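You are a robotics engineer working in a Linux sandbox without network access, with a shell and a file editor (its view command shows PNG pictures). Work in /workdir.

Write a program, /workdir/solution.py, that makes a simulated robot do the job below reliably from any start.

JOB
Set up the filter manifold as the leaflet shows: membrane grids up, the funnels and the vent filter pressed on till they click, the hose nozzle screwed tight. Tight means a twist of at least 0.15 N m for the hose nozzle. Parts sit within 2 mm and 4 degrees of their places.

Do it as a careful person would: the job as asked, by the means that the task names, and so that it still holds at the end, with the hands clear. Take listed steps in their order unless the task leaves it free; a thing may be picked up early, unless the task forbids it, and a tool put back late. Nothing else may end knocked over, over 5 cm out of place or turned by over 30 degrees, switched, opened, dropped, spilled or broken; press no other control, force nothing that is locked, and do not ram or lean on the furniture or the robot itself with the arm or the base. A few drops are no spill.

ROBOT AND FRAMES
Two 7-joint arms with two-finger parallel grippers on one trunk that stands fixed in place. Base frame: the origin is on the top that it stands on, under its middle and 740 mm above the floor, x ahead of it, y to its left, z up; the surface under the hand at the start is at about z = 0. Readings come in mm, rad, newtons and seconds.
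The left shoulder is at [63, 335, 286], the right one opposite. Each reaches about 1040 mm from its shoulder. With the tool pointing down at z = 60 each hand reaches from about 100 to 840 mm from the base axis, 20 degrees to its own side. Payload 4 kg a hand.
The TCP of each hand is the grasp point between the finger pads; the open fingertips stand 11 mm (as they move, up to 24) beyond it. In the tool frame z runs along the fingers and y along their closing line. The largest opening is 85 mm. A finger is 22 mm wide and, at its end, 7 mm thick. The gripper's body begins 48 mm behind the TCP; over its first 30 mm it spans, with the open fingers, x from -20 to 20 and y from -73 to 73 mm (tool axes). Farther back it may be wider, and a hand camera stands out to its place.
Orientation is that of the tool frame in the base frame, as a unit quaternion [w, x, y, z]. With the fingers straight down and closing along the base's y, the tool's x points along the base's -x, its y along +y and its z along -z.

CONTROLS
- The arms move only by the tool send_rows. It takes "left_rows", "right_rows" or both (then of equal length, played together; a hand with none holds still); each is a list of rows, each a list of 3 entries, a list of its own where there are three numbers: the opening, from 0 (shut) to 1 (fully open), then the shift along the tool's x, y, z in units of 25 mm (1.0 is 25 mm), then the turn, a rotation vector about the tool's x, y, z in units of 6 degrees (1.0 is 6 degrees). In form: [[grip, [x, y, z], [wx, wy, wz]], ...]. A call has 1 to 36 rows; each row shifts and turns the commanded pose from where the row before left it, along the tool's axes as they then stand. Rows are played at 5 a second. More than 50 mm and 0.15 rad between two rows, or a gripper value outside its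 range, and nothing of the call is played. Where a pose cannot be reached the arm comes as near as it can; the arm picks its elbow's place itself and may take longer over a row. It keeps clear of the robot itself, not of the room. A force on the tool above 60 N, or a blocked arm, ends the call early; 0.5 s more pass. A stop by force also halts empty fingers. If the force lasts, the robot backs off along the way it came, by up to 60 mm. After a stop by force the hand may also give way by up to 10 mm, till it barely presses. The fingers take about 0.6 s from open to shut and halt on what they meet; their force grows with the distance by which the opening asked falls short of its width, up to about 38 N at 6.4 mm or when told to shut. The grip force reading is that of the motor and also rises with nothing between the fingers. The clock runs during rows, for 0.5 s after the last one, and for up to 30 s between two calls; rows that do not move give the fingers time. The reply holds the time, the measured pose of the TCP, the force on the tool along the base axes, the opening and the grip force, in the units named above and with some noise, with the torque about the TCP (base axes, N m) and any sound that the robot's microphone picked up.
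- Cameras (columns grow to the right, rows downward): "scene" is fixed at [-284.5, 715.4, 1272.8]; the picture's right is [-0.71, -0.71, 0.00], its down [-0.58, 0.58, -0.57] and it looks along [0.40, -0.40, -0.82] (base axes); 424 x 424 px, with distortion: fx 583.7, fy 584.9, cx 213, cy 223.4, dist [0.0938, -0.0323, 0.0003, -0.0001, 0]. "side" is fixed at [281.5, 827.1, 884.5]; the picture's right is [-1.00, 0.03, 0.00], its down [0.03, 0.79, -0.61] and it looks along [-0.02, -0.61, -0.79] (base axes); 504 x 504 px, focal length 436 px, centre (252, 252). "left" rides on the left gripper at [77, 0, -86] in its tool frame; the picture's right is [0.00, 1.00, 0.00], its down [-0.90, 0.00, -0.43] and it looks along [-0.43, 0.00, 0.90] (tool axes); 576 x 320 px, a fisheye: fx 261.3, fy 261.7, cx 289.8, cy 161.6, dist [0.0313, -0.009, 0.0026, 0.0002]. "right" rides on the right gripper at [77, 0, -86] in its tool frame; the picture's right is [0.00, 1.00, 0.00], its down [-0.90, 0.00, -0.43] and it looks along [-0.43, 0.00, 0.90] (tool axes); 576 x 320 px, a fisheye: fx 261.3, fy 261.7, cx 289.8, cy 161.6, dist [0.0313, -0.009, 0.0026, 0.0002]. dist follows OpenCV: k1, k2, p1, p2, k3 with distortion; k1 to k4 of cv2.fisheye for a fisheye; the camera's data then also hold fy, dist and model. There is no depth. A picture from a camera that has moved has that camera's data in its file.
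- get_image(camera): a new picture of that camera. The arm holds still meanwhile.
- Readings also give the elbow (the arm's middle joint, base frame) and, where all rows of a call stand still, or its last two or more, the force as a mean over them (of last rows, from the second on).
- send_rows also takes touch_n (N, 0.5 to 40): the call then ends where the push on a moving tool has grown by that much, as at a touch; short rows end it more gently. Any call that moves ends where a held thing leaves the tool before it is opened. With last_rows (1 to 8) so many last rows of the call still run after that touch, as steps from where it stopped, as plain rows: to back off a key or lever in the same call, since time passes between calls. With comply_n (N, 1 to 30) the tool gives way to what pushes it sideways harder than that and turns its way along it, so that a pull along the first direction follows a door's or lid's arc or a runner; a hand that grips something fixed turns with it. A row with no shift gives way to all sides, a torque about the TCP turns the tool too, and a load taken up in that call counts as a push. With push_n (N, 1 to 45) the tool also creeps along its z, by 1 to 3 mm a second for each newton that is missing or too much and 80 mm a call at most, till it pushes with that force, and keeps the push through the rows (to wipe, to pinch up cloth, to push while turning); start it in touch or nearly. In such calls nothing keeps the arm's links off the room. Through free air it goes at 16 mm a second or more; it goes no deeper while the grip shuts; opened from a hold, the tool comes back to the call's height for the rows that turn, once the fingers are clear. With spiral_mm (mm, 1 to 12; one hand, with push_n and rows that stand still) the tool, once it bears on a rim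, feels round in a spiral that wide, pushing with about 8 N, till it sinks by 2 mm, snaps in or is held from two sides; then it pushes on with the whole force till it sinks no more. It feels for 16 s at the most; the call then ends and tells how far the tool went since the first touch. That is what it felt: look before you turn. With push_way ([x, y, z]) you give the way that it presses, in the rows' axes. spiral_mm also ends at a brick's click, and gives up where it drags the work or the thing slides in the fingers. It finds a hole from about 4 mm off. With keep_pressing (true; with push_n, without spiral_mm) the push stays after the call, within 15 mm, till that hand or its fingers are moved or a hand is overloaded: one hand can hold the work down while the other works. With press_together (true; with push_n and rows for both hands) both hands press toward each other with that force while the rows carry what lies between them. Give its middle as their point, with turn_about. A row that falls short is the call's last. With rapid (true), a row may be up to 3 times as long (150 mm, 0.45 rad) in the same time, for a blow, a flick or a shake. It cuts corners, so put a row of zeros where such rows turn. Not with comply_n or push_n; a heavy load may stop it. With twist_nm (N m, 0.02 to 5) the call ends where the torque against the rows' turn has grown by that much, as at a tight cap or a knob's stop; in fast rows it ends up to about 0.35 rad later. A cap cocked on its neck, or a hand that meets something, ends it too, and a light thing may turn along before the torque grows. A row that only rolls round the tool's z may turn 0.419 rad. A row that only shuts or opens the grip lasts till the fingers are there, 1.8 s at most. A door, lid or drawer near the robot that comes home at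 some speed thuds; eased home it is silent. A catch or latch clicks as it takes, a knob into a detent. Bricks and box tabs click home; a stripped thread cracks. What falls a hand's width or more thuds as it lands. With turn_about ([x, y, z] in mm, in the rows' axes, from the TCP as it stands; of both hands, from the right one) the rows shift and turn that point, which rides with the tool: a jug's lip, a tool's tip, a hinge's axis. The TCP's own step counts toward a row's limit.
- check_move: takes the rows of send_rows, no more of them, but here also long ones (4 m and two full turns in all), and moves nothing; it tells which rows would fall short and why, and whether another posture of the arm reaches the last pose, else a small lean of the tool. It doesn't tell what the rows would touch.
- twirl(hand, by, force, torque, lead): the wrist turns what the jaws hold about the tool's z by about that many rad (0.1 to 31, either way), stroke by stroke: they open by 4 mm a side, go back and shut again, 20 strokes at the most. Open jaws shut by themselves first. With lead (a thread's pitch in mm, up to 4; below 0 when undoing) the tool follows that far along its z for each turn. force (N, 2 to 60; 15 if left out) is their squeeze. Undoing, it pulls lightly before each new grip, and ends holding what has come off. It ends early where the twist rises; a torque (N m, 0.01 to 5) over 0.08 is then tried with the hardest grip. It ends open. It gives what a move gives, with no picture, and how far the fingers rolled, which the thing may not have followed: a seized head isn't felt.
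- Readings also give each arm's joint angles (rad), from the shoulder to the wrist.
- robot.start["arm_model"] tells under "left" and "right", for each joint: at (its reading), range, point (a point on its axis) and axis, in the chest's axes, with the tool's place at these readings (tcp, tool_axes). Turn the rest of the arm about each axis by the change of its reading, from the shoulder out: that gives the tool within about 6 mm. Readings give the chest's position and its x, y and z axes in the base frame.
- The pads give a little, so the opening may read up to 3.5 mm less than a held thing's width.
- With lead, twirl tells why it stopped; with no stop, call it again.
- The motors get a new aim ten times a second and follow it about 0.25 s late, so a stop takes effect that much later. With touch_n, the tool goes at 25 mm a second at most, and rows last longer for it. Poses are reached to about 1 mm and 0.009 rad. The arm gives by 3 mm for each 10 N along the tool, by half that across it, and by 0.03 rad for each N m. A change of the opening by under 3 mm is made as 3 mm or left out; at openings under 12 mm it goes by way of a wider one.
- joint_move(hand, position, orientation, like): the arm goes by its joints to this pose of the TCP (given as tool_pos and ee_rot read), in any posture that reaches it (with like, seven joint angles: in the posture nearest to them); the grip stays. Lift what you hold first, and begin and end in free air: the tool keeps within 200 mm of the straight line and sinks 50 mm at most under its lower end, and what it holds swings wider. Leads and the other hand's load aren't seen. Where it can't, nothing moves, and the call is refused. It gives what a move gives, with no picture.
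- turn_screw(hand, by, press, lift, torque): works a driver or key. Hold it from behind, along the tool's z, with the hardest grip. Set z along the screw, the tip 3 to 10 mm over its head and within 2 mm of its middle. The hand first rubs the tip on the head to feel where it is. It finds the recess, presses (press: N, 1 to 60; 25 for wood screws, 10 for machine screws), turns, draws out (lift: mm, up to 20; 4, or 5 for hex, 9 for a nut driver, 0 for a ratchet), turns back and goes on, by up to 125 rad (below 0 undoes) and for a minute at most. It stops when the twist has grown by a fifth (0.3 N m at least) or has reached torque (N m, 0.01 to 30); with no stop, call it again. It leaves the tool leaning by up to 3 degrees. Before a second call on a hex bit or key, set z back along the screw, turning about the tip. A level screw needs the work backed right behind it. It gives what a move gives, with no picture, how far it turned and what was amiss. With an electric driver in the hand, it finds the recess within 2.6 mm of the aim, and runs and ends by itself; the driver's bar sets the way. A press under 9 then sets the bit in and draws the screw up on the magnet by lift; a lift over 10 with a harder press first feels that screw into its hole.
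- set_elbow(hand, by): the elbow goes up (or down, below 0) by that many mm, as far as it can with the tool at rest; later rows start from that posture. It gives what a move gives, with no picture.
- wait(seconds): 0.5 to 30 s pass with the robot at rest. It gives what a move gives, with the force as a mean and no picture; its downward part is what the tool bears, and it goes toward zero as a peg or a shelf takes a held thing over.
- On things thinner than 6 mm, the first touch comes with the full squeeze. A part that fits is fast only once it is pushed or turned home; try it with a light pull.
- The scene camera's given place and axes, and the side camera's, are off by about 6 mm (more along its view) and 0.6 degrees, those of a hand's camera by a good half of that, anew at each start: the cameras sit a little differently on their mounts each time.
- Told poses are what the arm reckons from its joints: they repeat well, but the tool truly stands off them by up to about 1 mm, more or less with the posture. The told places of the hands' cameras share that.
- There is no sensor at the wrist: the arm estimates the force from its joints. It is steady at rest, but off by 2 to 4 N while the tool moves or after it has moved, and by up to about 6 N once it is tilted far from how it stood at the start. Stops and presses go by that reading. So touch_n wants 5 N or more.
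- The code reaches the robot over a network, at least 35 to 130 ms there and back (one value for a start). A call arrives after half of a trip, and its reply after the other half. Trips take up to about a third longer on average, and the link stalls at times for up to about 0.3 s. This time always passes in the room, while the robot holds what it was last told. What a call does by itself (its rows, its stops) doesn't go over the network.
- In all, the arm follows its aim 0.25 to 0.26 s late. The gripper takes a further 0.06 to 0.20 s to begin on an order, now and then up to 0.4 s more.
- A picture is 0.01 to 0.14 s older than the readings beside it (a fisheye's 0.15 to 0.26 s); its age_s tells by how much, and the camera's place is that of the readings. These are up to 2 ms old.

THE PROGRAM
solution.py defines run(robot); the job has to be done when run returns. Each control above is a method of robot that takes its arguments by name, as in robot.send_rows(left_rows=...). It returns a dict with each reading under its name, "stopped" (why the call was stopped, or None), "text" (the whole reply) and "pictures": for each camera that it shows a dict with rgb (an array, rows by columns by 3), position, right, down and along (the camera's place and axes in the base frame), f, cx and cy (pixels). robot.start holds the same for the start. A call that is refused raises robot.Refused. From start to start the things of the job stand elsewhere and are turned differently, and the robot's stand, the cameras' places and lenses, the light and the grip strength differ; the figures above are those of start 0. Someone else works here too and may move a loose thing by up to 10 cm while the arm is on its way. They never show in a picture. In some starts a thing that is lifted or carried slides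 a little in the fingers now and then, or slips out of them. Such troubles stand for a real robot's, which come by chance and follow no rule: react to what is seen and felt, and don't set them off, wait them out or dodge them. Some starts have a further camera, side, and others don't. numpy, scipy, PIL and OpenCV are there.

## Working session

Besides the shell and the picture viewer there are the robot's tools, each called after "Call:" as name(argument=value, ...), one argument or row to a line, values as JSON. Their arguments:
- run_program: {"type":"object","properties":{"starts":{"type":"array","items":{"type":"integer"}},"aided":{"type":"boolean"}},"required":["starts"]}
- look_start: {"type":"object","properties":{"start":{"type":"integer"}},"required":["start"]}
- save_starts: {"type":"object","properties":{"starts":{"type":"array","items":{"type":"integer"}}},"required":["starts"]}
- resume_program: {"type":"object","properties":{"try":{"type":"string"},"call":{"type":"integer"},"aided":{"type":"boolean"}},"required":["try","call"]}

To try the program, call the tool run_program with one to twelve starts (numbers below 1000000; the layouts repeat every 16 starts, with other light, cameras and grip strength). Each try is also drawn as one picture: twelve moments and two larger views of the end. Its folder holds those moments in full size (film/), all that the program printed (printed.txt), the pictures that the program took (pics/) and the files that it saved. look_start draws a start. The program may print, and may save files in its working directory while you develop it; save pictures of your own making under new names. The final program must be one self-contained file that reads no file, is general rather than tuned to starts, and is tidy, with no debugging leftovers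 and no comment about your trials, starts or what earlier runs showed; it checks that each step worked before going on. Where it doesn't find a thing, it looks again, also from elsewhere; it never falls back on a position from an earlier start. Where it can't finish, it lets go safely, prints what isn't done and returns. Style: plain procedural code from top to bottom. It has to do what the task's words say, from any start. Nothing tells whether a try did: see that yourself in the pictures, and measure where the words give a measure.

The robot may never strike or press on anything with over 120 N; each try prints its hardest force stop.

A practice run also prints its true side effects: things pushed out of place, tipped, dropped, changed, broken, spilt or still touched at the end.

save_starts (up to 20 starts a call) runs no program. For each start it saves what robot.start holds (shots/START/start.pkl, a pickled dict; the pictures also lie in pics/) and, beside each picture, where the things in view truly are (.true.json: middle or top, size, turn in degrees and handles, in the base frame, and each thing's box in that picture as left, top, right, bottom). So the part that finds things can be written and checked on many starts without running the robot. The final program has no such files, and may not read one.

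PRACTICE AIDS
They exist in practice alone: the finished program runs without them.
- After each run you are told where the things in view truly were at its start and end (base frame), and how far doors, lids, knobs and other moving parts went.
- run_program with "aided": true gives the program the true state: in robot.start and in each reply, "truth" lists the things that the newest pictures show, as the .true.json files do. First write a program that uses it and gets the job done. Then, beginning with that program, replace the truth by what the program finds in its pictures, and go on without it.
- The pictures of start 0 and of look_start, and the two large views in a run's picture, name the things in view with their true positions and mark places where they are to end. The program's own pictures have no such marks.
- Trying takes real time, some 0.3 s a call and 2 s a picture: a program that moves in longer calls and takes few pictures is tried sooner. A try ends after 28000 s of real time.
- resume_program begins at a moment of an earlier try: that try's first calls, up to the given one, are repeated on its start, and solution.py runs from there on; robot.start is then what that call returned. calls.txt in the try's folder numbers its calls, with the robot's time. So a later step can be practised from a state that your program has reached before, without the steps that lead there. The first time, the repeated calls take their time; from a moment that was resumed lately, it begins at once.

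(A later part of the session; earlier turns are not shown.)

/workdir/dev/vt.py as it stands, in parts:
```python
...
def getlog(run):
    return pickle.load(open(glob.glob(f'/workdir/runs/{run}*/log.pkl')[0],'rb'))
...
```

```bash
cd /workdir/dev; cat f_job.py
```

```text
# ---------------------------------------------------------------- taking stock

def loose(kind):
    return [thing for thing in job.things if thing.kind == kind and thing.port is None]


def missing(kind):
    wanted = sum(kind in STACKS[name] for name in PORTS.values())
    return wanted - sum(thing.kind == kind for thing in job.things)


def forget(thing):
    job.things = [other for other in job.things if other is not thing]


def rests_of(kind):
    """The axes and foot heights with which a part can rest on the table or in its stand."""
    outline = np.array(SHAPES[kind].outline, np.float32)
    hull = cv2.convexHull(np.vstack([outline, outline * np.float32([-1, 1])]))[:, 0].astype(float)
    rests = [(UP, PARTS[kind].stands)] if PARTS[kind].stands else []
    for start, end in zip(hull, np.roll(hull, -1, axis=0)):
        outward = unit(end - start)[::-1] * [1, -1]
        if np.linalg.norm(end - start) > 12 and outward[0] > -0.01:
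            headings = heading(np.arange(0, 360, 20 if outward[0] > 0.01 else 360))
            rests += [(outward[0] * way - outward[1] * UP, outward @ start) for way in headings]
    return rests


def room_at(places):
    """How far these places lie, seen from above, from everything that is known."""
    rooms = [np.linalg.norm(places[..., :2] - centre_of(thing)[:2], axis=-1) - np.max(SHAPES[thing.kind].outline, 0)[0]
             for thing in job.things]
    return np.min([*rooms, *fixture_distances(places * [1, 1, 0] + 10 * UP)], axis=0)


def note_parts(views, kind, rests, near=None):
    """Adds the clearest sightings of missing parts to the things known."""
    patches = coloured_patches(views, kind, min(height for _, height in rests) + middle_of(kind))
    patches = patches[room_at(patches) > 0]
    if near is not None:
        patches = patches[np.linalg.norm(patches[:, :2] - near[:2], axis=1) < 160]
    for thing in find_all(views, kind, rests, patches, 3):
        if missing(kind) and thing.score > PARTS[kind].clear and room_at(centre_of(thing)) > PARTS[kind].width / 4:
            say('  noted', kind, thing.foot, thing.axis, thing.score, len(patches))  #D
            thing.port = None
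            job.things.append(thing)


def look_from(hand, x, y, yaw):
    travel(hand, [x, SIDE[hand] * y, 320, SIDE[hand] * yaw, 8, 0])
    return look(hand)


def take_stock():
    """Finds the manifold, the leaflet and the parts, and sets the cameras true; says whether it could."""
    views = []
    for round_number, lookouts in enumerate(LOOKOUTS):
        for hand in HANDS:
            views += [look_from(hand, *lookout) for lookout in lookouts]
        if not job.things:
            job.manifold = find_manifold(views)
            if job.manifold is None or not all(set_camera_true(hand, views) for hand in HANDS[::-1]):
                continue
            job.things = [Record(kind=kind, foot=port_place(port), axis=UP, port=port) for port, kind in PORTS.items()]
            job.leaflet = find_leaflet(views)
            say('manifold', job.manifold, job.mount, job.leaflet)  #D
        for kind in ('bung', 'hose nozzle', 'vent filter', 'membrane', 'filter base', 'funnel'):
            if missing(kind):
                note_parts(views, kind, [(UP, PARTS[kind].stands)])
        if not any(missing(kind) for kind in PARTS):
            break
    job.stands = [np.append(thing.foot[:2], STAND_TOPS[thing.kind]) for thing in job.things if thing.kind in STAND_TOPS]
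    return bool(job.things)


def set_camera_true(hand, views):
    """Looks at a cup from four sides to learn how the hand's camera sits; says whether that worked."""
    cups = port_place(np.array([-100, 0, 100]))
    cup = cups[np.abs(np.linalg.norm(cups[:, :2] - COLUMN[hand], axis=1) - 400).argmin()]
    for turn in (-135, -45, 45, 135):
        pose = np.array([*cup[:2], 165, bearing(hand, cup) + turn, 0, 0])
        if turn == -135:
            travel(hand, pose)
        else:
            move(hand, pose)
            raise_elbow(hand)
            move(hand, pose)
        views.append(look(hand))
    return calibrate(hand, [view for view in views if view.hand == hand])


def search_for(kind, place):
    """Looks over the table for a missing part, beginning near the place where it was lost."""
    lookouts = [(hand, *lookout) for lookouts in LOOKOUTS for lookout in lookouts for hand in HANDS]
    lookouts.sort(key=lambda at: np.hypot(at[1] - place[0], SIDE[at[0]] * at[2] - place[1]))
    views = []
    for lookout in lookouts:
        views.append(look_from(*lookout))
        if len(views) % 2 == 0:
            note_parts(views, kind, rests_of(kind), place if len(views) < 6 else None)
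        if not missing(kind):
            break


# ---------------------------------------------------------------- picking up

def sight(view, part):
    """Corrects a loose part's place from a close view; says whether the part is there."""
    score, foot = best_near([view], part.kind, part.foot, part.axis, 14, 1)
    turns = [8 * UP] if abs(part.axis[2]) < 0.99 else []
    foot, axis, share = refine([view], part.kind, foot, part.axis, np.diag([3, 3, 0.3]), turns)
    score = match([view], part.kind, foot[None], axis)[0]
    say('  sight', part.kind, foot, foot - part.foot, score, share, held_error(part.kind, foot, axis))  #D
    if score < PARTS[part.kind].clear + 0.05:
        return False
    part.foot, part.axis = foot, axis
    return True


def nudge(hand, shift, step=20, **options):
    return move(hand, shifted(tool_pose(hand), np.array(shift, float)), step, **options)


def holds(hand, kind):
    return abs(reading(hand, 'grip_width') - PARTS[kind].width + 3) < 7 and reading(hand, 'gripper_force') > 8


def let_go(hand, kind):
    set_opening(hand, PARTS[kind].width + SPARE - 3)
    nudge(hand, HOVER * UP, 10)


def pick_up(plan):
    """Takes the part as planned; says whether it is in the hand."""
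    hand, part, kind = plan.hand, plan.part, plan.part.kind
    goal = poses_for(plan.grip, part.foot, part.axis, plan.spin)
    job.opening[hand] = PARTS[kind].width + SPARE
    if travel(hand, shifted(goal, HOVER * UP)):
        say('  travel', job.reply['stopped'], gap_to(hand, shifted(goal, HOVER * UP)), joints_of(hand))  #D
        job.refused.append((hand, goal))
        return False
    view, was = look(hand), part.foot
    job.lost_at = was
    if not sight(view, part):
        forget(part)
        note_parts([view], kind, rests_of(kind), was)
        return False
    if np.linalg.norm(part.foot - was) > 6:
        return False
    goal = poses_for(plan.grip, part.foot, part.axis, plan.spin)
    stopped = move(hand, [shifted(goal, 35 * UP), goal], 5, touch_n=10) or settle(hand, goal)
    if stopped or np.abs(gap_to(hand, goal)).max() > 2:
        say('  descent', stopped, gap_to(hand, goal), joints_of(hand))  #D
        job.refused.append((hand, goal))
        nudge(hand, HOVER * UP, 10)
        return False
    plan.hold = hold_of(hand, part.foot, part.axis)
    set_opening(hand, 0)
    say('  shut', reading(hand, 'grip_width'), reading(hand, 'gripper_force'), reading(hand, 'force'))  #D
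    if not holds(hand, kind):
        let_go(hand, kind)
        return False
    forget(part)
    nudge(hand, HOVER * UP, 8)
    if not holds(hand, kind): say('  LOST at lift', tool_pose(hand), job.reply['stopped'])  #D
    return holds(hand, kind)


def hold_of(hand, foot, axis):
    """A part's foot and axis in the tool frame."""
    pose = tool_pose(hand)
    return (foot - pose[:3]) @ axes_of(pose), axis @ axes_of(pose)


def held_place(pose, hold):
    return pose[:3] + axes_of(pose) @ hold[0], axes_of(pose) @ hold[1]


def grip_for(hold):
    """The tool's pose in the frame of the part that it holds."""
    foot, axis = hold
    across = unit([0, -1, 0] + axis[1] * axis)
    frame = np.stack([np.cross(across, axis), across, axis])
    return pose_of(-frame @ foot, frame)


def squeezed(view, ratio):
    """The view in which a round body looks as it does when the fingers squash it to this ratio."""
    tool, axes = view.pose[:3], axes_of(view.pose)
    squash = axes * [1, ratio, 1] @ axes.T
    return Record(**{**vars(view), 'eye': (tool + np.linalg.solve(squash, view.eye[0] - tool), squash @ view.eye[1])})


def measure_hold(view, kind, hold):
    """How the part sits between the fingers, which it may have slid or swung in; None if it isn't seen."""
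    axes = axes_of(view.pose)
    foot, axis = held_place(view.pose, hold)
    if kind == 'bung':
        view = squeezed(view, (view.width + 0.7) / PARTS[kind].width)
    pivot = view.pose[:3] + (fingertip(view.width) - 6) * axes[:, 2]
    slides = grid(np.arange(-12, 13), [0], np.arange(-8, 19))
    best = -1, foot, axis
    for swing in range(-36, 37, 3):
        turn = Rotation.from_rotvec(swing * axes[:, 1], degrees=True)
        feet = pivot + turn.apply(foot - pivot) + slides @ axes.T
        doubt = 0.07 * (ramp(np.linalg.norm(slides, axis=1), 0, 3) + ramp(abs(swing), 0, 6))
        scores = edge_match([view], kind, feet, turn.apply(axis)) - doubt
        if scores.max() > best[0]:
            best = scores.max(), feet[scores.argmax()], turn.apply(axis)
    foot, axis, share = refine([view], kind, *best[1:], (axes * [1, 0.3, 0.3]).T, (axes * [0.5, 1, 0]).T[:2])
    found = (foot - view.pose[:3]) @ axes, axis @ axes
    say('  hold', found[0] - hold[0], np.degrees(found[1] - hold[1]), best[0], share, view.width, held_error(kind, foot, axis))  #D
    return found if best[0] > 0.25 else None


# ---------------------------------------------------------------- fitting

def measure_support(view, kind, hold, support):
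    """Where the support's axis is seen past the held part; None if it isn't seen."""
    foot, axis = held_place(view.pose, hold)
    rings = circles([(radius + 1, height) for radius, height in SHAPES[kind].outline], 24)
    rings = foot + rings.reshape(-1, 24, 3) @ frame_of(axis).T
    view = without(view, [np.vstack(pair) for pair in zip(rings, rings[1:])], 1)
    score, foot = best_near([view], support.kind, support.foot, UP, 3, 0.5)
    foot, _, share = refine([view], support.kind, foot, UP, np.diag([1, 1, 0.2]))
    say('  support', support.kind, foot - support.foot, score, share)  #D
    return foot if share > 0.4 else None


def line_up(plan, support):
    """Carries the part to just over its support; gives the pose at which it will bear, or None."""
    hand, kind, part = plan.hand, plan.part.kind, PARTS[plan.part.kind]
    rise = part.entry - part.bears
    for _ in range(5):
        grip = grip_for(plan.hold)
        cost, spin = best_seating(hand, kind, grip, support)
        if np.isinf(cost):
            return None
        goal = poses_for(grip, np.append(support.foot[:2], part.bears), UP, spin)
        over = shifted(goal, (rise + 45) * UP - 25 * (grip[4] > -15) * heading(goal[3]))
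        stopped = travel(hand, over)
        if not holds(hand, kind):
            return None
        if stopped:
            say('  carry', stopped, gap_to(hand, over), joints_of(hand))  #D
            job.refused.append((hand, goal))
            continue
        view = look(hand)
        hold = measure_hold(view, kind, plan.hold)
        if hold is None:
            continue
        swung, plan.hold = angle_between(hold[1], plan.hold[1]), hold
        foot = measure_support(view, kind, hold, support)
        if swung > 6 or foot is None:
            continue
        goal = poses_for(grip_for(hold), np.append(foot[:2], part.bears), UP, spin)
        stopped = move(hand, shifted(goal, (rise + 25) * UP)) or settle(hand, shifted(goal, (rise + 4) * UP))
        if not stopped and np.abs(gap_to(hand, goal) + [0, 0, rise + 4, 0, 0, 0]).max() < 1.5:
            return goal
        say('  line up', stopped, gap_to(hand, goal), joints_of(hand))  #D
        job.refused.append((hand, goal))
    return None


def lower_onto(hand, goal):
    """Lowers the held part till it bears on something; gives its height over the goal."""
    job.rest_force = reading(hand, 'force')
    stopped = move(hand, shifted(goal, -6 * UP), 2, touch_n=7)
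    say('  lowered', -gap_to(hand, goal), reading(hand, 'force') - job.rest_force, bool(stopped), job.clicked)  #D
    return -gap_to(hand, goal)[2]


def insert(hand, kind, goal):
    """Lowers the part into its support, feeling round if it lands on the rim; says whether it is in."""
    part = PARTS[kind]
    height, allowed = lower_onto(hand, goal), min((part.entry - part.bears) * 0.6, 6)
    if height > allowed and kind != 'membrane' and holds(hand, kind):
        down = -axes_of(tool_pose(hand))[2]
        send(hand, still_rows(hand, 3), push_n=9, spiral_mm=4, push_way=down.tolist())
        height = -gap_to(hand, goal)[2]
        say('  spiral', -gap_to(hand, goal), reading(hand, 'force') - job.rest_force, job.clicked, [l[:150] for l in job.reply['text'].split('\n') if not l.startswith(('left', 'right', 'chest', 'time_s', 'truth'))])  #D
    return height < allowed


def ease_off(hand):
    if push_of(hand) > 3:
        nudge(hand, 0.3 * (push_of(hand) - 2) * UP)


def put_down(plan, foot, axis):
    """Sets the held part down loose."""
    hand, kind, grip = plan.hand, plan.part.kind, grip_for(plan.hold)
    cost, spin = best_spin(hand, kind, grip, foot, axis, HOVER, [])
    goal = poses_for(grip, foot, axis, spin if np.isfinite(cost) else plan.spin)
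    say('  PUT DOWN', foot, axis, cost)  #D
    if not travel(hand, shifted(goal, HOVER * UP)):
        settle(hand, shifted(goal, 25 * UP))
    if holds(hand, kind):
        lower_onto(hand, goal)
        ease_off(hand)
        job.things.append(Record(kind=kind, foot=foot, axis=axis, port=None))
    job.lost_at = tool_pose(hand)[:3]
    let_go(hand, kind)


def push_of(hand):
    return (reading(hand, 'force') - job.rest_force)[2]


def press_home(hand):
    """Presses down in short steps till the part clicks; says whether it did."""
    for _ in range(10):
        if job.clicked or push_of(hand) > 35:
            break
        nudge(hand, -1.2 * UP)
        say('   press', tool_pose(hand)[:3], reading(hand, 'force') - job.rest_force, job.clicked)  #D
    return job.clicked


def screw_home(hand, kind, hold):
    """Turns the held part clockwise, stroke by stroke, till three strokes in a row meet the twist."""
    grip, start = grip_for(hold), tool_pose(hand)
    stroke = poses_for(grip, held_place(start, hold)[0], UP, start[3] - grip[3] - np.arange(0, STROKE + 1, 5))
    tight = 0
    log = ''  #D
    for _ in range(6 * 360 // STROKE):
        tight = tight + 1 if send(hand, rows_to(hand, stroke[2], 10, 1.5), twist_nm=TWIST) else 0
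        log += str(tight)  #D
        if tight == 3:
            break
        move(hand, stroke[3:])
        set_opening(hand, PARTS[kind].width + 9)
        move(hand, stroke[::-1])
        move(hand, stroke[0])
        set_opening(hand, 0)
    say('  screwed', log)  #D
    return tight == 3


def check_seat(hand, part):
    """Measures where the part has been left; says whether it sits in its place."""
    view, seat = look(hand), part.foot
    _, foot = best_near([view], part.kind, seat, UP, 4, 0.5)
    foot, axis, share = refine([view], part.kind, foot, UP, np.diag([1.5, 1.5, 1.5]), np.diag([2, 2, 0])[:2])
    say('  seat', foot - seat, angle_between(axis, UP), share, held_error(part.kind, foot, axis))  #D
    part.foot = np.append(foot[:2], seat[2])
    return True


def fit_part(kind, port):
    """One try at fitting a part of this kind on the port; says whether it is in place."""
    support = [thing for thing in job.things if thing.port == port and thing.kind != 'membrane'][-1]
    if missing(kind):
        search_for(kind, job.lost_at)
    plan = plan_fitting(loose(kind), support) if loose(kind) else None
    say(kind, port, plan and (plan.hand, plan.grip[4], plan.spin, plan.cost), 't', job.reply['time_s'])  #D
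    if plan is None or not pick_up(plan):
        return False
    hand, job.clicked, inserted = plan.hand, False, False
    for _ in range(4):
        goal = line_up(plan, support)
        inserted = goal is not None and insert(hand, kind, goal)
        if inserted or goal is None:
            break
        nudge(hand, 30 * UP, 5)
    if not holds(hand, kind):
        job.lost_at = tool_pose(hand)[:3]
        say('  LOST', job.lost_at, job.reply['stopped'])  #D
        return False
    if not inserted:
        put_down(plan, plan.part.foot, plan.part.axis)
        return False
    home = press_home(hand) if kind in ('vent filter', 'funnel') else True
    ease_off(hand)
    if kind == 'hose nozzle':
        home = screw_home(hand, kind, plan.hold)
    let_go(hand, kind)
    part = Record(kind=kind, foot=np.append(support.foot[:2], PARTS[kind].seat), axis=UP, port=port)
    job.things.append(part)
    return check_seat(hand, part) and home


def run(robot):
    vars(job).update(robot=robot, reply=robot.start, busy='right', clicked=False, things=[], stands=[], refused=[],
                     opening={hand: 85 for hand in HANDS}, mount={hand: np.zeros(6) for hand in HANDS},
                     lost_at=np.zeros(3))
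    if not take_stock():
        print('Not done: the manifold was not found.')
        return
    for kind in PARTS:
        for port, name in PORTS.items():
            if kind in STACKS[name] and sum(t.port == port for t in job.things) == STACKS[name].index(kind) + 1:
                for _ in range(4):
                    if fit_part(kind, port) or sum(t.port == port and t.kind == kind for t in job.things):
                        break
    park(job.busy)
```

```bash
cd /workdir/dev; cat hook.py vt.py digest.py sh.py ed.py t9.py t10.py; ls /workdir; ls /workdir/tries 2>/dev/null | tail -20; python3 digest.py 014
```

```text
# ---- development harness ----
import pickle as _pickle, time as _time, traceback as _tb, types as _types
_LOG = []
def _wrap(robot):
    proxy = _types.SimpleNamespace(start=robot.start, Refused=robot.Refused)
    def make(name):
        def call(**k):
            r = getattr(robot, name)(**k)
            who = [f.name + ':' + str(f.lineno) for f in _tb.extract_stack()[:-1] if f.filename == __file__]
            _LOG.append((name, k, r, who))
            return r
        return call
    for n in ('send_rows', 'get_image', 'check_move', 'twirl', 'joint_move', 'set_elbow', 'wait'):
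        setattr(proxy, n, make(n))
    return proxy
def _fmt(x):
    if isinstance(x, list) or isinstance(x, np.ndarray) and x.ndim: return '[' + ' '.join(_fmt(v) for v in x) + ']'
    if isinstance(x, (float, np.floating, np.ndarray)): return ('%.2f' if abs(x) < 1 else '%.1f') % x
    if isinstance(x, dict): return ' '.join(k[0] + _fmt(v) for k, v in x.items())
    if isinstance(x, tuple): return ' '.join(_fmt(v) for v in x)
    return str(x)
_SAID = []
def say(*a): _SAID.append(f'{len(_LOG):4d} ' + _fmt(a))
def joints_of(hand): return np.degrees(reading(hand, 'joint angles')).round().astype(int)
def held_error(kind, foot, axis):
    T = next((l[2].get('truth') for l in _LOG[::-1] if l[0] == 'get_image'), None)
    T = [t for t in T or [] if kind in t['name']]
    if not T: return ''
    c = foot + axis * max(z for r, z in SHAPES[kind].outline) / 2
    t = min(T, key=lambda t: np.linalg.norm(c - t['centre']))
    return ('err', np.round(c - t['centre'], 1), 'tilt', round(angle_between(axis, UP)), t['tilt'])
_run = run
def run(robot):
    t = _time.process_time()
    _LOG.clear(); _SAID.clear(); _LOG.append(('start', {}, robot.start, []))
    try:
        _run(_wrap(robot))
    finally:
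        open('said.txt', 'w').write('\n'.join(_SAID) + '\n')
        _pickle.dump(_LOG, open('log.pkl', 'wb'))
        print('calls', len(_LOG), 'pics', sum(l[0] == 'get_image' for l in _LOG), 'cpu', round(_time.process_time() - t))
import sys,types,time
from common import *
M=types.ModuleType('m')
for f in ('a_head','b_motion','c_vision','d_find','e_plan','f_job'):
    if os.path.exists(f'/workdir/dev/{f}.py'): exec(compile(open(f'/workdir/dev/{f}.py').read(),f,'exec'),M.__dict__)
globals().update({k:v for k,v in M.__dict__.items() if not k.startswith('__')})
np.set_printoptions(precision=2,suppress=True,linewidth=200)
job.mount={h:np.zeros(6) for h in HANDS}
NAME={'rubber bung':'bung','membrane disc':'membrane','filter funnel':'funnel','filter base':'filter base','vent filter':'vent filter','hose nozzle':'hose nozzle'}
def mkview(L,i):
    l=L[i]; h=l[1]['camera']; r=next(x[2] for x in L[i::-1] if h+'_tool_pos' in x[2])
    v=view_of(l[2]['pictures'][h],h,pose_of(np.array(r[h+'_tool_pos'],float),Rotation.from_quat(np.roll(r[h+'_ee_rot'],-1)).as_matrix()),r[h+'_grip_width'])
    v.truth=l[2].get('truth'); v.raw=l[2]['pictures'][h]['rgb']; v.i=i; return v
def views_of(L): return [mkview(L,i) for i,l in enumerate(L) if l[0]=='get_image']
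def draw(v,items,z=3,half=None,mask=True):
    im=v.raw.astype(np.float32)
    if mask: im=im*np.where(v.free,1,.7)[...,None]+np.where(v.free,0,40)[...,None]*[1,0,1]
    im=np.ascontiguousarray(cv2.resize(im,None,fx=z,fy=z,interpolation=cv2.INTER_CUBIC).clip(0,255).astype(np.uint8))
    for k,f,a in items:
        p,n=edges_of(v,k,f,a); uv=(project(v,f+p)+.5)*z-.5
        for q in uv: cv2.circle(im,tuple(int(c) for c in np.rint(q)),1,(0,255,0),-1)
    if half:
        c=np.rint(uv.mean(0)).astype(int) if len(items)==1 else np.rint((project(v,items[0][1])+.5)*z).astype(int); im=np.pad(im,((half,half),(half,half),(0,0))); c=np.clip(c,0,[576*z,320*z]); im=im[c[1]:c[1]+2*half,c[0]:c[0]+2*half]
    return im
def _say(*a): print(*[np.round(x,2) if isinstance(x,(float,np.ndarray)) else x for x in a])
M.say=_say
def getlog(run):
    return pickle.load(open(glob.glob(f'/workdir/runs/{run}*/log.pkl')[0],'rb'))
def near_truth(v,kind,p):
    T=[t for t in v.truth or [] if NAME.get(t['name'])==kind]
    return min(T,key=lambda t:np.linalg.norm(np.array(t['centre'])-p)) if T else None
import sys,glob,re
for f in sorted(sum([glob.glob(f'/workdir/runs/{a}*/said.txt') for a in sys.argv[1:]],[])):
    print('==',f.split('/')[-2]); head=None; first=None
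    for l in open(f):
        l=l.rstrip(); w=l.split(); 
        if len(w)<2: continue
        n=[float(x) for x in re.findall(r'-?\d+\.?\d*',l[4:])]
        if first is None: first=w[0]
        if l[5]!=' ': 
            head=l
            if 'None' in l: print(l); head=None
            continue
        k=w[1]; show=True
        if k=='noted': show=w[0]!=first
        elif k=='sight': show=max(map(abs,n[3:5]))>4.5 or n[6]<.5
        elif k=='hold': show=max(map(abs,n[0:3]))>2.5 or abs(n[3])>3.5 or n[6]<.4 or (len(n)>11 and max(map(abs,n[9:12]))>1.9)
        elif k=='support': show=max(map(abs,n[0:2]))>3 or n[4]<.5
        elif k=='lowered': show=abs(n[2])>1.9
        elif k=='seat': show=abs(n[2])>1.2 or n[3]>3 or n[4]<.6 or max(map(abs,n[0:2]))>3.5
        elif k in('shut','press'): show=False
        if show:
            if head: print(head); head=None
            print(l[:170])
from vt import *
L=getlog(sys.argv[1]); a,b=int(sys.argv[2]),int(sys.argv[3])
for i in range(a,min(b+1,len(L))):
    n,k,r,who=L[i]
    h=k.get('hand') or k.get('camera') or ('left' if 'left_rows' in k else 'right')
    w='>'.join(x.split(':')[0] for x in who[2:] if x.split(':')[0] not in('send','call','run','fit_part'))
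    if n=='get_image': print(i,'image',h,w); continue
    job.reply=r; rows=k.get(h+'_rows',[])
    ex=[l[:110] for l in r['text'].split('\n') if not l.startswith(('left','right','chest','time_s'))]
    f=lambda x,d=1:' '.join(f'{v:.{d}f}' for v in np.atleast_1d(x))
    print(i,h[0],w,len(rows),'|',f(tool_pose(h)),'| F',f(reading(h,'force')),'| w',f(reading(h,'grip_width')),f(reading(h,'gripper_force'),0),*(['| J',f(np.degrees(reading(h,'joint angles')),0)] if len(sys.argv)>4 else []),*ex)
def sub(f,a,b,n=1):
    s=open(f).read(); assert s.count(a)==n,(f,a,s.count(a)); open(f,'w').write(s.replace(a,b))
def func(f,name,text):
    """replace (or with text='' delete) a top-level function"""
    import re
    s=open(f).read(); m=re.search(r'^def '+name+r'\(.*?(?=^(def |# ---)|\Z)',s,re.S|re.M); assert m,name
    t=text.strip('\n')+'\n'+('\n\n' if m.end()<len(s) else '') if text else ''
    open(f,'w').write(s[:m.start()]+t+s[m.end():])
from vt import *
STAND={'filter base':26,'membrane':22,'vent filter':18}
for s in map(int,sys.argv[1:]):
    T=truth(s); m=[t for t in T if 'manif' in t['name']][0]; job.manifold=np.array([*m['centre'][:2],m['yaw']+180])
    V=[l[2]['truth'] for l in slog(s+16,9 if s<8 else 10) if l[0]=='get_image']; lt=[t for v in V for t in v if t['name']=='leaflet'][0]
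    job.leaflet=np.array([*(np.array(lt['centre'])-96.5*heading(lt['yaw']+90))[:2],lt['yaw']+90])
    job.things=[Record(kind=NAME[t['name']],foot=np.array([*t['centre'][:2],PARTS[NAME[t['name']]].stands]),axis=UP,port=None) for t in T if t['name'] in NAME]
    job.stands=[np.array([*t.foot[:2],STAND[t.kind]]) for t in job.things if t.kind in STAND]; job.refused=[]
    job.things+=[Record(kind=k,foot=port_place(o),axis=UP,port=o) for o,k in PORTS.items()]
    out=[]; t0=time.time()
    for k in PARTS:
        for o,pk in PORTS.items():
            if k in STACKS[pk]:
                sup=[t for t in job.things if t.port==o][-1]; parts=[t for t in job.things if t.kind==k and t.port is None]
                p=plan_fitting(parts,sup)
                if p is None: out.append(k[:3]+':NONE'); continue
                out.append(f'{k[:3]}:{p.hand[0]}{p.grip[4]:.0f}/{p.cost:.0f}')
                job.things=[t for t in job.things if t is not p.part]+[Record(kind=k,foot=np.append(sup.foot[:2],PARTS[k].seat),axis=UP,port=o)]
    print(s,*out,round(time.time()-t0))
from vt import *
STAND={'filter base':26,'membrane':22,'vent filter':18}
def setup(s):
    T=truth(s); m=[t for t in T if 'manif' in t['name']][0]; job.manifold=np.array([*m['centre'][:2],m['yaw']+180])
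    V=[l[2]['truth'] for l in slog(s+16,9 if s<8 else 10) if l[0]=='get_image']; lt=[t for v in V for t in v if t['name']=='leaflet'][0]
    job.leaflet=np.array([*(np.array(lt['centre'])-96.5*heading(lt['yaw']+90))[:2],lt['yaw']+90])
    job.things=[Record(kind=NAME[t['name']],foot=np.array([*t['centre'][:2],PARTS[NAME[t['name']]].stands]),axis=UP,port=None) for t in T if t['name'] in NAME]
    job.stands=[np.array([*t.foot[:2],STAND[t.kind]]) for t in job.things if t.kind in STAND]; job.refused=[]
    job.things+=[Record(kind=k,foot=port_place(o),axis=UP,port=o) for o,k in PORTS.items()]
if __name__=='__main__':
  for s in (9,12):
    setup(s); sup=[t for t in job.things if t.port==-165][0]; print(sup.foot)
    for hand in HANDS:
      for lean in (0,-8,8,-16,16,-24,24,-32,32):
        g=grip_on('hose nozzle',lean); spins=np.arange(0,360,15)
        c=costs_of(hand,poses_for(g,np.append(sup.foot[:2],68),UP,spins),28,56,[sup])
        print(hand[0],lean,' '.join('  .' if np.isinf(x) else '%3d'%x for x in c))
__pycache__
dev
pics
runs
shots
solution.py
start0
v
== 014_start33
  54 hose nozzle -165 left 8.0 300.0 1.7 t 93.8
  87   screwed 0123
  90 vent filter 165 left -24.0 15.0 2.5 t 162.7
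 102   hold [-4.2 -0.21 4.0] [0.13 -0.01 -0.06] 0.48 0.71 35.4 err [1.6 5.5 -2.1] tilt 0 1
 105   lowered [0.16 -1.3 11.7 -0.02 0.05 0.14] [-0.60 -0.30 2.0] True False
 106   spiral [0.36 3.7 -3.1 -0.37 -0.22 -1.1] [-0.40 -0.20 1.7] True [the left tool went since the first touch: [0.3, 4.8, -14.6] heard: snap stopped in row 3 (left hand
 215 filter base 100 left -8.0 0.00 0.85 t 382.3
 225   hold [1.1 0.19 7.0] [-0.17 -0.07 0.02] 0.59 0.75 47.3 err [1.0 0.10 0.90] tilt 0 1
 256 membrane 0 right 0.00 45.0 0.00 t 453.2
 278   lowered [0.21 0.74 2.3 0.34 0.24 -0.18] [1.0 -0.40 2.2] True False
 281   LOST [192.4 -86.7 253.1] stopped in row 2 (right hand): the held thing left the tool; the commanded pose is now the measured one
 287   noted membrane [50.0 -108.0 6.0] [0.00 0.00 -1.00] 0.93 26
 307 membrane 100 None t 529.4
 307 membrane 100 None t 529.4
 307 membrane 100 None t 529.4
 307 membrane 100 None t 529.4
 338 funnel 0 right -16.0 315.0 1.8 t 575.9
 362   lowered [0.64 0.62 5.4 0.08 0.36 -0.03] [1.9 0.50 -0.30] True False
 363   spiral [0.14 0.02 0.70 0.41 0.25 0.53] [-0.30 2.2 8.0] False [the right tool went since the first touch: [0.1, -0.5, 0.0]]
== 014_start34
  52 hose nozzle -165 right 0.00 0.00 0.00 t 101.3
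 230   screwed 010000001000100000000010123
 259 bung -100 left -8.0 0.00 0.85 t 473.6
 275   hold [0.07 0.24 0.00] [0.26 0.12 -0.04] 0.70 0.59 27.9 err [2.6 0.20 0.40] tilt 0 1
 308 bung 100 right -32.0 315.0 4.6 t 556.6
 322   support cup [-3.3 1.5 0.01] 0.85 0.98
 333   seat [-3.7 0.70 0.12] 0.51 0.85 err [-2.1 -0.20 0.10] tilt 1 0
 333 filter base -100 left 0.00 300.0 0.00 t 599.6
 351   lowered [0.15 -0.21 9.7 -0.08 0.05 -0.30] [-0.20 0.00 -0.10] True False
 352   spiral [-0.35 0.39 0.14 0.29 0.04 1.4] [1.6 0.70 0.90] False [the left tool went since the first touch: [-0.6, 0.8, -8.8] stopped in row 3 (left hand): it sank and
 374 filter base 100 left 0.00 0.00 0.64 t 689.4
 387   hold [0.64 -0.11 0.15] [-0.93 -0.12 0.01] 0.70 0.70 47.7 err [-0.10 -2.5 0.50] tilt 1 2
 387   support bung [3.1 -0.91 -0.01] 0.86 0.96
 390   lowered [0.52 -0.12 28.1 0.05 0.01 -0.22] [-1.0 -2.1 1.0] True False
 391   spiral [-1.6 -1.1 0.46 -0.12 0.52 -1.6] [-0.60 -3.3 0.60] False [the left tool went since the first touch: [-2.0, -1.2, -26.9] stopped in row 3 (left hand): it san
 417 membrane 0 right 0.00 75.0 0.00 t 772.2
 437   lowered [-0.52 0.03 2.4 0.23 0.19 0.16] [0.20 0.10 0.80] True False
 444   lowered [0.37 0.46 2.5 0.23 -0.16 0.11] [-0.20 -0.90 0.00] True False
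 448   support filter base [-3.2 0.09 0.00] 0.73 0.93
 451   lowered [0.26 0.81 2.2 -0.34 0.20 -0.02] [0.10 0.60 0.50] True False
 455   support filter base [-3.5 0.19 0.02] 0.66 0.89
 463   lowered [-0.21 0.45 2.2 -0.22 0.23 0.26] [-1.0 -1.8 1.6] True False
 464   PUT DOWN [409.3 -249.5 22.1] [0.00 0.00 1.0] inf
 571 funnel 100 left 0.00 0.00 0.66 t 1023.7
 582   hold [-0.00 0.23 -0.15] [0.08 -0.35 -0.00] 0.37 0.33 56.4 err [0.80 1.0 -0.90] tilt 0 0
 585   lowered [0.71 0.65 4.5 0.03 0.09 0.03] [0.80 -0.10 1.1] True False
== 014_start35
  56 hose nozzle -165 left 16.0 285.0 2.3 t 103.5
 230   screwed 100000000000000000010000123
 307 bung 100 left -16.0 0.00 1.8 t 544.6
 321   hold [-2.7 -0.28 1.0] [-0.41 -0.07 0.12] 0.58 0.67 26.4 err [1.7 1.3 -0.60] tilt 1 2
 367 filter base 100 left 0.00 0.00 0.00 t 651.5
 384   lowered [-0.39 -0.48 27.2 0.29 0.07 -0.04] [0.90 0.30 -1.0] True False
 385   spiral [-2.4 -0.38 1.0 1.5 -0.04 0.01] [-2.8 -1.7 11.0] False [the left tool went since the first touch: [-2.1, -0.5, -0.1]]
 450 funnel -100 right -8.0 300.0 1.3 t 814.1
 468   lowered [-0.37 0.29 4.8 0.04 0.41 -0.29] [-1.4 -0.10 -0.50] True False
 512 funnel 100 right -24.0 315.0 2.7 t 902.5
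 531   lowered [0.37 0.74 3.9 -0.22 -0.12 0.17] [-0.70 0.90 0.70] True False
== 014_start36
  53 hose nozzle -165 left 0.00 0.00 0.72 t 99.1
  61   LOST [345.7 -179.8 206.4] stopped in row 4 (left hand): the held thing left the tool; the commanded pose is now the measured one
  87   noted hose nozzle [260.9 517.7 18.4] [-0.16 0.93 -0.32] 0.43 5
  87 hose nozzle -165 None t 181.6
  87 hose nozzle -165 None t 181.6
  87 hose nozzle -165 None t 181.6
 227 membrane -100 right 0.00 60.0 0.00 t 442.8
 233   sight membrane [345.5 -296.8 22.0] [-4.5 -14.8 0.01] 0.26 0.43 err [2.5 10.2 6.0] tilt 0 26
 240   noted membrane [342.0 -306.0 6.0] [0.00 0.00 -1.00] 0.87 13
 279 membrane 100 None t 534.5
 279 membrane 100 None t 534.5
 279 membrane 100 None t 534.5
 279 membrane 100 None t 534.5
 308 funnel 0 right -16.0 330.0 1.5 t 583.5
 330   lowered [0.02 0.65 5.5 0.22 0.23 0.00] [0.80 -0.20 2.3] True False
 331   spiral [-2.4 1.9 0.76 0.62 0.41 -0.43] [1.1 -2.3 0.20] False [the right tool went since the first touch: [-2.2, 1.4, -4.6] stopped in row 3 (right hand): it sank a
== 014_start37
  54 hose nozzle -165 left 0.00 225.0 0.00 t 103.6
 226   screwed 001000000000000000000000123
 299 bung 100 left -24.0 60.0 2.8 t 541.2
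 302   sight bung [165.5 402.0 0.00] [-14.5 -14.0 0.00] -0.00 0.13 err [-68.5 -19.0 0.00] tilt 0 0
 302   noted bung [234.0 420.0 0.00] [0.00 0.00 1.00] 0.80 4
 302 bung 100 left -16.0 30.0 1.9 t 547.0
 314   hold [-4.4 -0.01 5.0] [0.58 -0.03 -0.17] 0.66 0.86 28.5 err [-4.2 2.2 -2.6] tilt 1 0
 322   lowered [-0.65 -0.02 12.7 -0.39 -0.13 0.16] [-0.90 1.7 0.30] True False
 323   spiral [-3.3 0.98 -4.9 0.32 -1.9 0.63] [-0.90 1.7 1.5] False [the left tool went since the first touch: [-3.0, 1.2, -16.7] stopped in row 3 (left hand): it sank an
 482 funnel 0 left 0.00 0.00 0.08 t 872.8
 500   lowered [0.28 -0.89 5.1 -0.10 0.08 0.05] [1.1 -1.5 -2.5] True False
== 014_start38
  54 hose nozzle -165 right 0.00 45.0 0.00 t 100.3
 233   screwed 000000000000000000000000123
 236 vent filter 165 left -16.0 0.00 2.2 t 418.2
 255   hold [-0.86 -0.04 0.01] [-0.03 0.02 0.01] 0.26 0.41 36.0 err [-0.80 1.4 -0.10] tilt 0 4
 386 membrane -100 right 0.00 60.0 0.00 t 676.4
 411   lowered [0.55 -0.07 2.1 0.00 -0.35 0.10] [-0.90 -0.20 0.40] True False
 422   lowered [-0.06 0.09 2.0 0.00 -0.17 -0.15] [0.40 -1.5 0.60] True False
 432   lowered [0.51 0.55 2.0 0.00 0.01 0.04] [0.30 -0.60 -0.10] True False
 443   lowered [0.40 0.57 2.2 0.11 -0.02 -0.02] [-1.3 1.1 -0.80] True False
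 444   PUT DOWN [329.0 -202.1 22.1] [0.00 0.00 1.0] inf
== 014_start39
  55 hose nozzle -165 left 0.00 255.0 0.00 t 103.1
 229   screwed 000000000000000000000000123
 232 vent filter 165 left -16.0 0.00 1.7 t 422.3
 246   hold [-2.4 0.35 2.0] [0.34 0.02 -0.10] 0.41 0.65 35.5 err [-2.2 -2.4 -0.40] tilt 0 1
 450 membrane 100 left -8.0 210.0 1.7 t 782.6
 463   hold [2.0 -0.01 -6.0] [-3.9 0.04 0.67] 0.41 0.66 40.0 err [3.9 0.40 4.3] tilt 4 2
 467   lowered [0.46 0.12 7.0 -0.19 -0.19 0.39] [0.10 -1.1 -0.20] True False
 471   hold [1.2 0.12 -0.98] [-0.53 0.08 0.11] 0.56 0.67 40.0 err [4.9 0.50 5.1] tilt 0 6
 479   lowered [-0.57 -0.25 8.0 -0.12 -0.11 -0.10] [-1.3 -2.6 -4.5] True False
 482   LOST [209.6 311.6 225.0] stopped in row 3 (left hand): the held thing left the tool; the commanded pose is now the measured one
 524   noted membrane [152.0 70.0 6.0] [0.00 0.00 -1.00] 0.75 253
 524 membrane 100 None t 919.9
 524 membrane 100 None t 919.9
 524 membrane 100 None t 919.9
== 014_start40
  52 hose nozzle -165 right 0.00 0.00 0.00 t 101.1
 231   screwed 000000000000000000000100123
 234 vent filter 165 left -16.0 0.00 2.1 t 419.8
 262   lowered [-0.16 0.79 10.2 -0.05 -0.22 0.09] [-3.1 -0.60 2.2] True False
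 263   spiral [-0.66 1.3 -2.6 -0.19 -0.32 -0.92] [-1.5 0.60 2.1] True [the left tool went since the first touch: [-0.2, 0.7, -12.3] heard: snap stopped in row 3 (left han
 266 bung -100 left 0.00 30.0 0.00 t 474.5
 278   carry fell short [-0.38 -1.7 -91.8 -0.03 -0.01 -0.40] [175 -31 90 103 32 78 43]
 281   carry fell short [-1.5 0.71 -77.1 -0.21 -0.37 -0.09] [175 -26 96 107 27 72 17]
 283   carry fell short [-0.84 0.61 -79.7 -0.37 -0.01 0.05] [176 -25 96 107 26 72 -13]
 285   carry fell short [-1.7 1.5 -94.8 -0.33 -0.39 0.41] [175 -23 94 105 24 74 -43]
 287   carry fell short [-4.6 -4.8 -113.5 9.5 -0.56 0.60] [175 -19 96 103 19 75 -59]
 287   PUT DOWN [360.8 478.0 -0.01] [0.00 0.00 1.0] 0.00
 409 filter base 100 left -8.0 0.00 0.85 t 718.6
 423   lowered [-0.04 -0.09 24.6 0.11 -0.02 -0.16] [-0.20 -0.40 1.4] True False
 424   spiral [-1.5 1.3 -1.5 1.6 0.67 -0.27] [6.2 -0.70 7.0] False [the left tool went since the first touch: [-0.8, 1.4, -0.6]]
 451 membrane 0 right 0.00 90.0 0.00 t 809.6
 464   LOST [300.1 -13.4 299.1] stopped in row 14 (right hand): the held thing left the tool; the commanded pose is now the measured one
 473   noted membrane [312.0 -74.0 6.0] [0.00 0.00 -1.00] 0.93 18
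 494 membrane 100 None t 884.2
 494 membrane 100 None t 884.2
 494 membrane 100 None t 884.2
 494 membrane 100 None t 884.2
 494 funnel -100 left 0.00 240.0 0.03 t 884.2
 511   lowered [0.20 -0.37 3.2 -0.11 0.14 0.24] [1.3 -1.4 -0.60] True False
```

View /workdir/start0/pics/000_side.png

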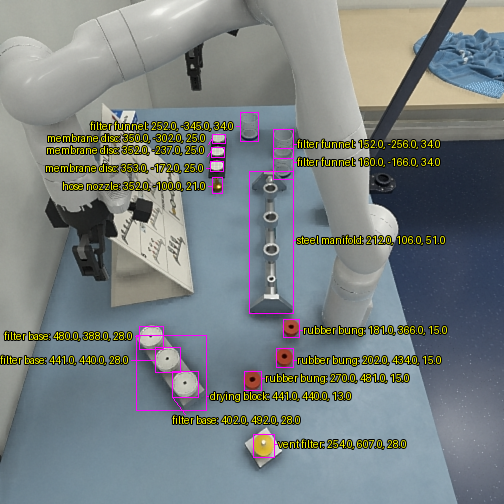

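```bash
cd /workdir/dev; ls ../runs/014_start35; for s in 35 40; do grep -n -A22 "^ *[0-9]* funnel" ../runs/014_start$s/said.txt | cut -c1-150 | grep -v "sight\|shut" | awk '!s[$0]++' | cut -d- -f2- ; done | head -120
```

```text
calls.txt
film
film.png
log.pkl
pics
printed.txt
said.txt
solution.py
100 right -8.0 300.0 1.3 t 814.1
 461   hold [-0.19 0.29 0.42] [-0.08 -0.46 0.02] 0.62 0.72 56.3 err [0.60 0.10 0.60] tilt 1 0
 461   support filter base [-2.6 0.46 -0.01] 0.73 0.82
 468   lowered [-0.37 0.29 4.8 0.04 0.41 -0.29] [-1.4 -0.10 -0.50] True False
 469    press [218.2 -188.0 196.2] [-0.50 -0.80 1.3] False
 470    press [217.8 -188.2 194.0] [-1.1 0.10 -1.1] False
 471    press [217.8 -188.2 192.7] [-1.0 -0.10 -1.00] False
 472    press [218.0 -188.1 192.6] [-1.2 -0.30 1.9] False
 473    press [218.2 -188.0 192.5] [-1.8 -0.80 5.1] False
 474    press [218.0 -187.9 192.5] [-1.0 -1.6 7.8] False
 475    press [218.7 -187.8 192.2] [-2.5 -1.4 11.1] False
 476    press [218.6 -187.7 192.2] [-1.6 -2.2 13.7] False
 477    press [218.8 -187.5 192.0] [-2.3 -2.8 19.4] False
 478    press [218.6 -187.8 191.3] [-2.6 -3.1 20.1] True
 482   seat [-2.8 0.68 0.31] 0.35 0.76 err [-0.20 0.00 0.30] tilt 0 0
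16.0 345.0 2.0 t 861.4
 496   hold [0.02 -0.06 0.16] [-0.17 -0.13 0.05] 0.62 0.75 56.0 err [0.20 0.50 -0.30] tilt 0 0
 496   support filter base [-2.3 0.78 -0.01] 0.84 0.58
 501   lowered [-0.21 0.38 0.15 -0.14 -0.15 0.08] [0.70 -0.60 1.6] True False
 502    press [224.9 -86.4 193.2] [0.60 -0.80 3.6] False
 503    press [225.0 -86.3 193.2] [0.20 -1.1 6.2] False
 504    press [225.2 -86.4 193.1] [-0.10 -0.60 11.1] False
 505    press [225.7 -86.4 193.0] [-0.40 -1.7 14.0] False
 506    press [225.8 -86.5 192.9] [-0.50 -1.0 16.1] False
 507    press [225.7 -86.5 192.9] [0.60 -1.5 18.5] False
 508    press [225.6 -86.6 192.0] [-1.3 -1.7 19.3] True
 512   seat [-2.2 1.00 0.61] 0.15 0.77 err [-0.30 0.20 0.60] tilt 0 0
24.0 315.0 2.7 t 902.5
 527   hold [0.40 -0.06 -0.21] [-0.37 -0.18 0.17] 0.53 0.70 54.8 err [-0.50 0.40 0.70] tilt 1 0
 527   support filter base [0.53 -2.3 0.02] 0.74 0.66
 531   lowered [0.37 0.74 3.9 -0.22 -0.12 0.17] [-0.70 0.90 0.70] True False
 532    press [228.0 11.1 196.1] [-0.50 0.70 0.70] False
 533    press [228.1 11.4 194.7] [-0.80 0.90 0.50] False
 534    press [227.9 11.9 193.5] [-0.80 0.40 0.90] False
 535    press [227.8 12.1 193.4] [-1.0 0.20 3.3] False
 536    press [227.8 12.3 193.3] [-1.2 -0.20 5.8] False
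 537    press [227.8 12.4 193.2] [-1.3 -0.70 8.3] False
 538    press [228.0 12.6 193.2] [-1.4 -1.0 10.2] False
 539    press [228.0 12.6 193.1] [-1.2 -0.30 12.2] False
 540    press [227.9 12.6 193.1] [-1.5 -0.80 16.6] False
 541    press [227.9 12.8 193.0] [-1.5 -1.1 18.8] False
 545   seat [0.39 -1.9 1.2] 0.18 0.79 err [-0.10 -0.40 -0.80] tilt 0 0
100 left 0.00 240.0 0.03 t 884.2
 508   hold [-1.0 0.19 0.02] [-0.12 0.23 0.00] 0.55 0.76 56.0 err [0.10 -1.0 0.20] tilt 0 0
 508   support filter base [-1.8 0.24 0.00] 0.76 0.82
 511   lowered [0.20 -0.37 3.2 -0.11 0.14 0.24] [1.3 -1.4 -0.60] True False
 512    press [240.0 7.4 193.0] [1.4 -1.4 0.00] False
 513    press [240.0 7.3 191.8] [1.5 -0.30 0.90] False
 514    press [240.2 7.6 191.0] [1.9 0.40 0.40] False
 515    press [240.2 7.6 190.9] [1.6 0.30 2.1] False
 516    press [240.3 7.3 190.8] [1.2 2.1 5.6] False
 517    press [240.1 7.5 190.7] [1.7 0.20 7.0] False
 518    press [240.1 7.5 190.7] [1.3 1.7 11.5] False
 519    press [240.4 7.4 190.6] [-0.10 2.1 14.3] False
 520    press [240.3 7.3 190.5] [0.80 2.4 16.0] False
 521    press [240.3 7.3 190.4] [0.80 2.8 18.1] False
 525   seat [-2.7 -0.28 0.73] 0.46 0.75 err [-1.6 -0.30 -1.3] tilt 0 0
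8.0 15.0 1.0 t 941.0
 539   hold [0.20 -0.02 0.22] [-0.00 0.05 0.00] 0.55 0.72 54.5 err [0.60 0.90 -0.10] tilt 0 0
 539   support filter base [1.5 1.4 0.01] 0.74 0.91
 547   lowered [0.20 -0.20 -0.04 0.11 0.18 0.31] [-0.70 -3.3 2.6] True False
 548    press [236.6 109.5 191.5] [-0.70 -3.8 4.3] False
 549    press [236.7 109.6 191.5] [-0.90 -3.9 6.0] False
 550    press [236.8 109.8 191.4] [-1.4 -4.3 7.8] False
 551    press [236.7 110.0 191.3] [-1.7 -5.2 11.6] False
 552    press [236.6 109.8 191.3] [-2.0 -4.9 13.2] False
 553    press [236.7 110.0 191.2] [-2.4 -6.7 15.6] False
 554    press [236.6 109.9 191.4] [-1.6 -6.1 16.6] False
 555    press [236.7 109.9 191.2] [-2.6 -6.3 18.0] False
 556    press [236.6 109.9 191.1] [-1.6 -6.9 20.0] False
 557    press [236.4 110.2 190.3] [-2.5 -7.6 22.0] True
 561   seat [0.92 1.3 0.33] 0.13 0.80 err [0.30 1.0 0.30] tilt 0 0
```

```bash
cd /workdir/dev; cat > t12.py <<'E'
from vt import *
for run in sys.argv[1:]:
    L=getlog(run); last={}
    for i,l in enumerate(L):
        if l[0]=='get_image':
            for t in l[2].get('truth') or []:
                if 'membrane' in t['name'] and 'disc' in t['name']: last[tuple(np.round(np.array(t['centre'])/3))]=(i,t)
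    print(run)
    for k,(i,t) in last.items(): print(' ',i,t['centre'],t['tilt'],t.get('yaw'))
print(t)
E
python3 t12.py 014_start33 014_start35 014_start39 014_start40
```

```text
014_start33
  236 [353.0, -373.0, 25.0] 0 -105.0
  259 [337.0, -436.0, 25.0] 0 -105.0
  290 [320.0, -498.0, 25.0] 0 -105.0
  246 [201.0, -186.0, 182.0] 2 -165.0
  370 [222.0, -186.0, 134.0] 0 -166.0
  271 [193.0, -87.0, 182.0] 3 -150.0
  370 [52.0, -107.0, 3.0] 180 -173.0
  297 [195.0, -87.0, 183.0] 2 -105.0
  353 [218.0, -86.0, 134.0] 0 -104.0
  370 [217.0, -86.0, 134.0] 0 -86.0
014_start35
  413 [356.0, -398.0, 25.0] 0 -94.0
  393 [350.0, -463.0, 25.0] 0 -94.0
  431 [345.0, -528.0, 25.0] 0 -94.0
  400 [232.0, -211.0, 183.0] 0 116.0
  544 [218.0, -188.0, 134.0] 0 114.0
  421 [201.0, -89.0, 183.0] 1 -94.0
  495 [224.0, -88.0, 134.0] 0 -94.0
  438 [205.0, 11.0, 183.0] 0 -95.0
  526 [228.0, 11.0, 134.0] 0 -95.0
  544 [223.0, -88.0, 134.0] 0 -94.0
  544 [230.0, 10.0, 134.0] 0 -99.0
014_start39
  388 [337.0, -90.0, 25.0] 0 -87.0
  455 [341.0, -155.0, 25.0] 0 -87.0
  427 [345.0, -220.0, 25.0] 0 -87.0
  397 [185.0, 112.0, 182.0] 0 -161.0
  408 [183.0, 112.0, 181.0] 1 -162.0
  417 [183.0, 113.0, 180.0] 1 -161.0
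  576 [207.0, 113.0, 134.0] 0 -160.0
  437 [194.0, 206.0, 182.0] 1 -147.0
  576 [216.0, 215.0, 134.0] 0 -146.0
  462 [203.0, 311.0, 183.0] 2 64.0
  470 [199.0, 310.0, 178.0] 6 64.0
  576 [154.0, 70.0, 3.0] 0 -163.0
  563 [217.0, 214.0, 134.0] 0 -147.0
014_start40
  433 [423.0, -143.0, 25.0] 0 -70.0
  453 [445.0, -204.0, 25.0] 0 -70.0
  477 [467.0, -265.0, 25.0] 0 -70.0
  441 [215.0, 7.0, 182.0] 1 -160.0
  507 [241.0, 8.0, 134.0] 0 -160.0
  560 [312.0, -73.0, 3.0] 0 -167.0
  486 [210.0, 108.0, 182.0] 2 -70.0
  560 [236.0, 108.0, 134.0] 0 -70.0
  560 [240.0, 7.0, 134.0] 0 -159.0
{'name': 'membrane disc', 'centre': [240.0, 7.0, 134.0], 'size': [40.0, 40.0, 6.0], 'yaw': -159.0, 'tilt': 0, 'foot_top_z': [131.0, 137.0]}
```

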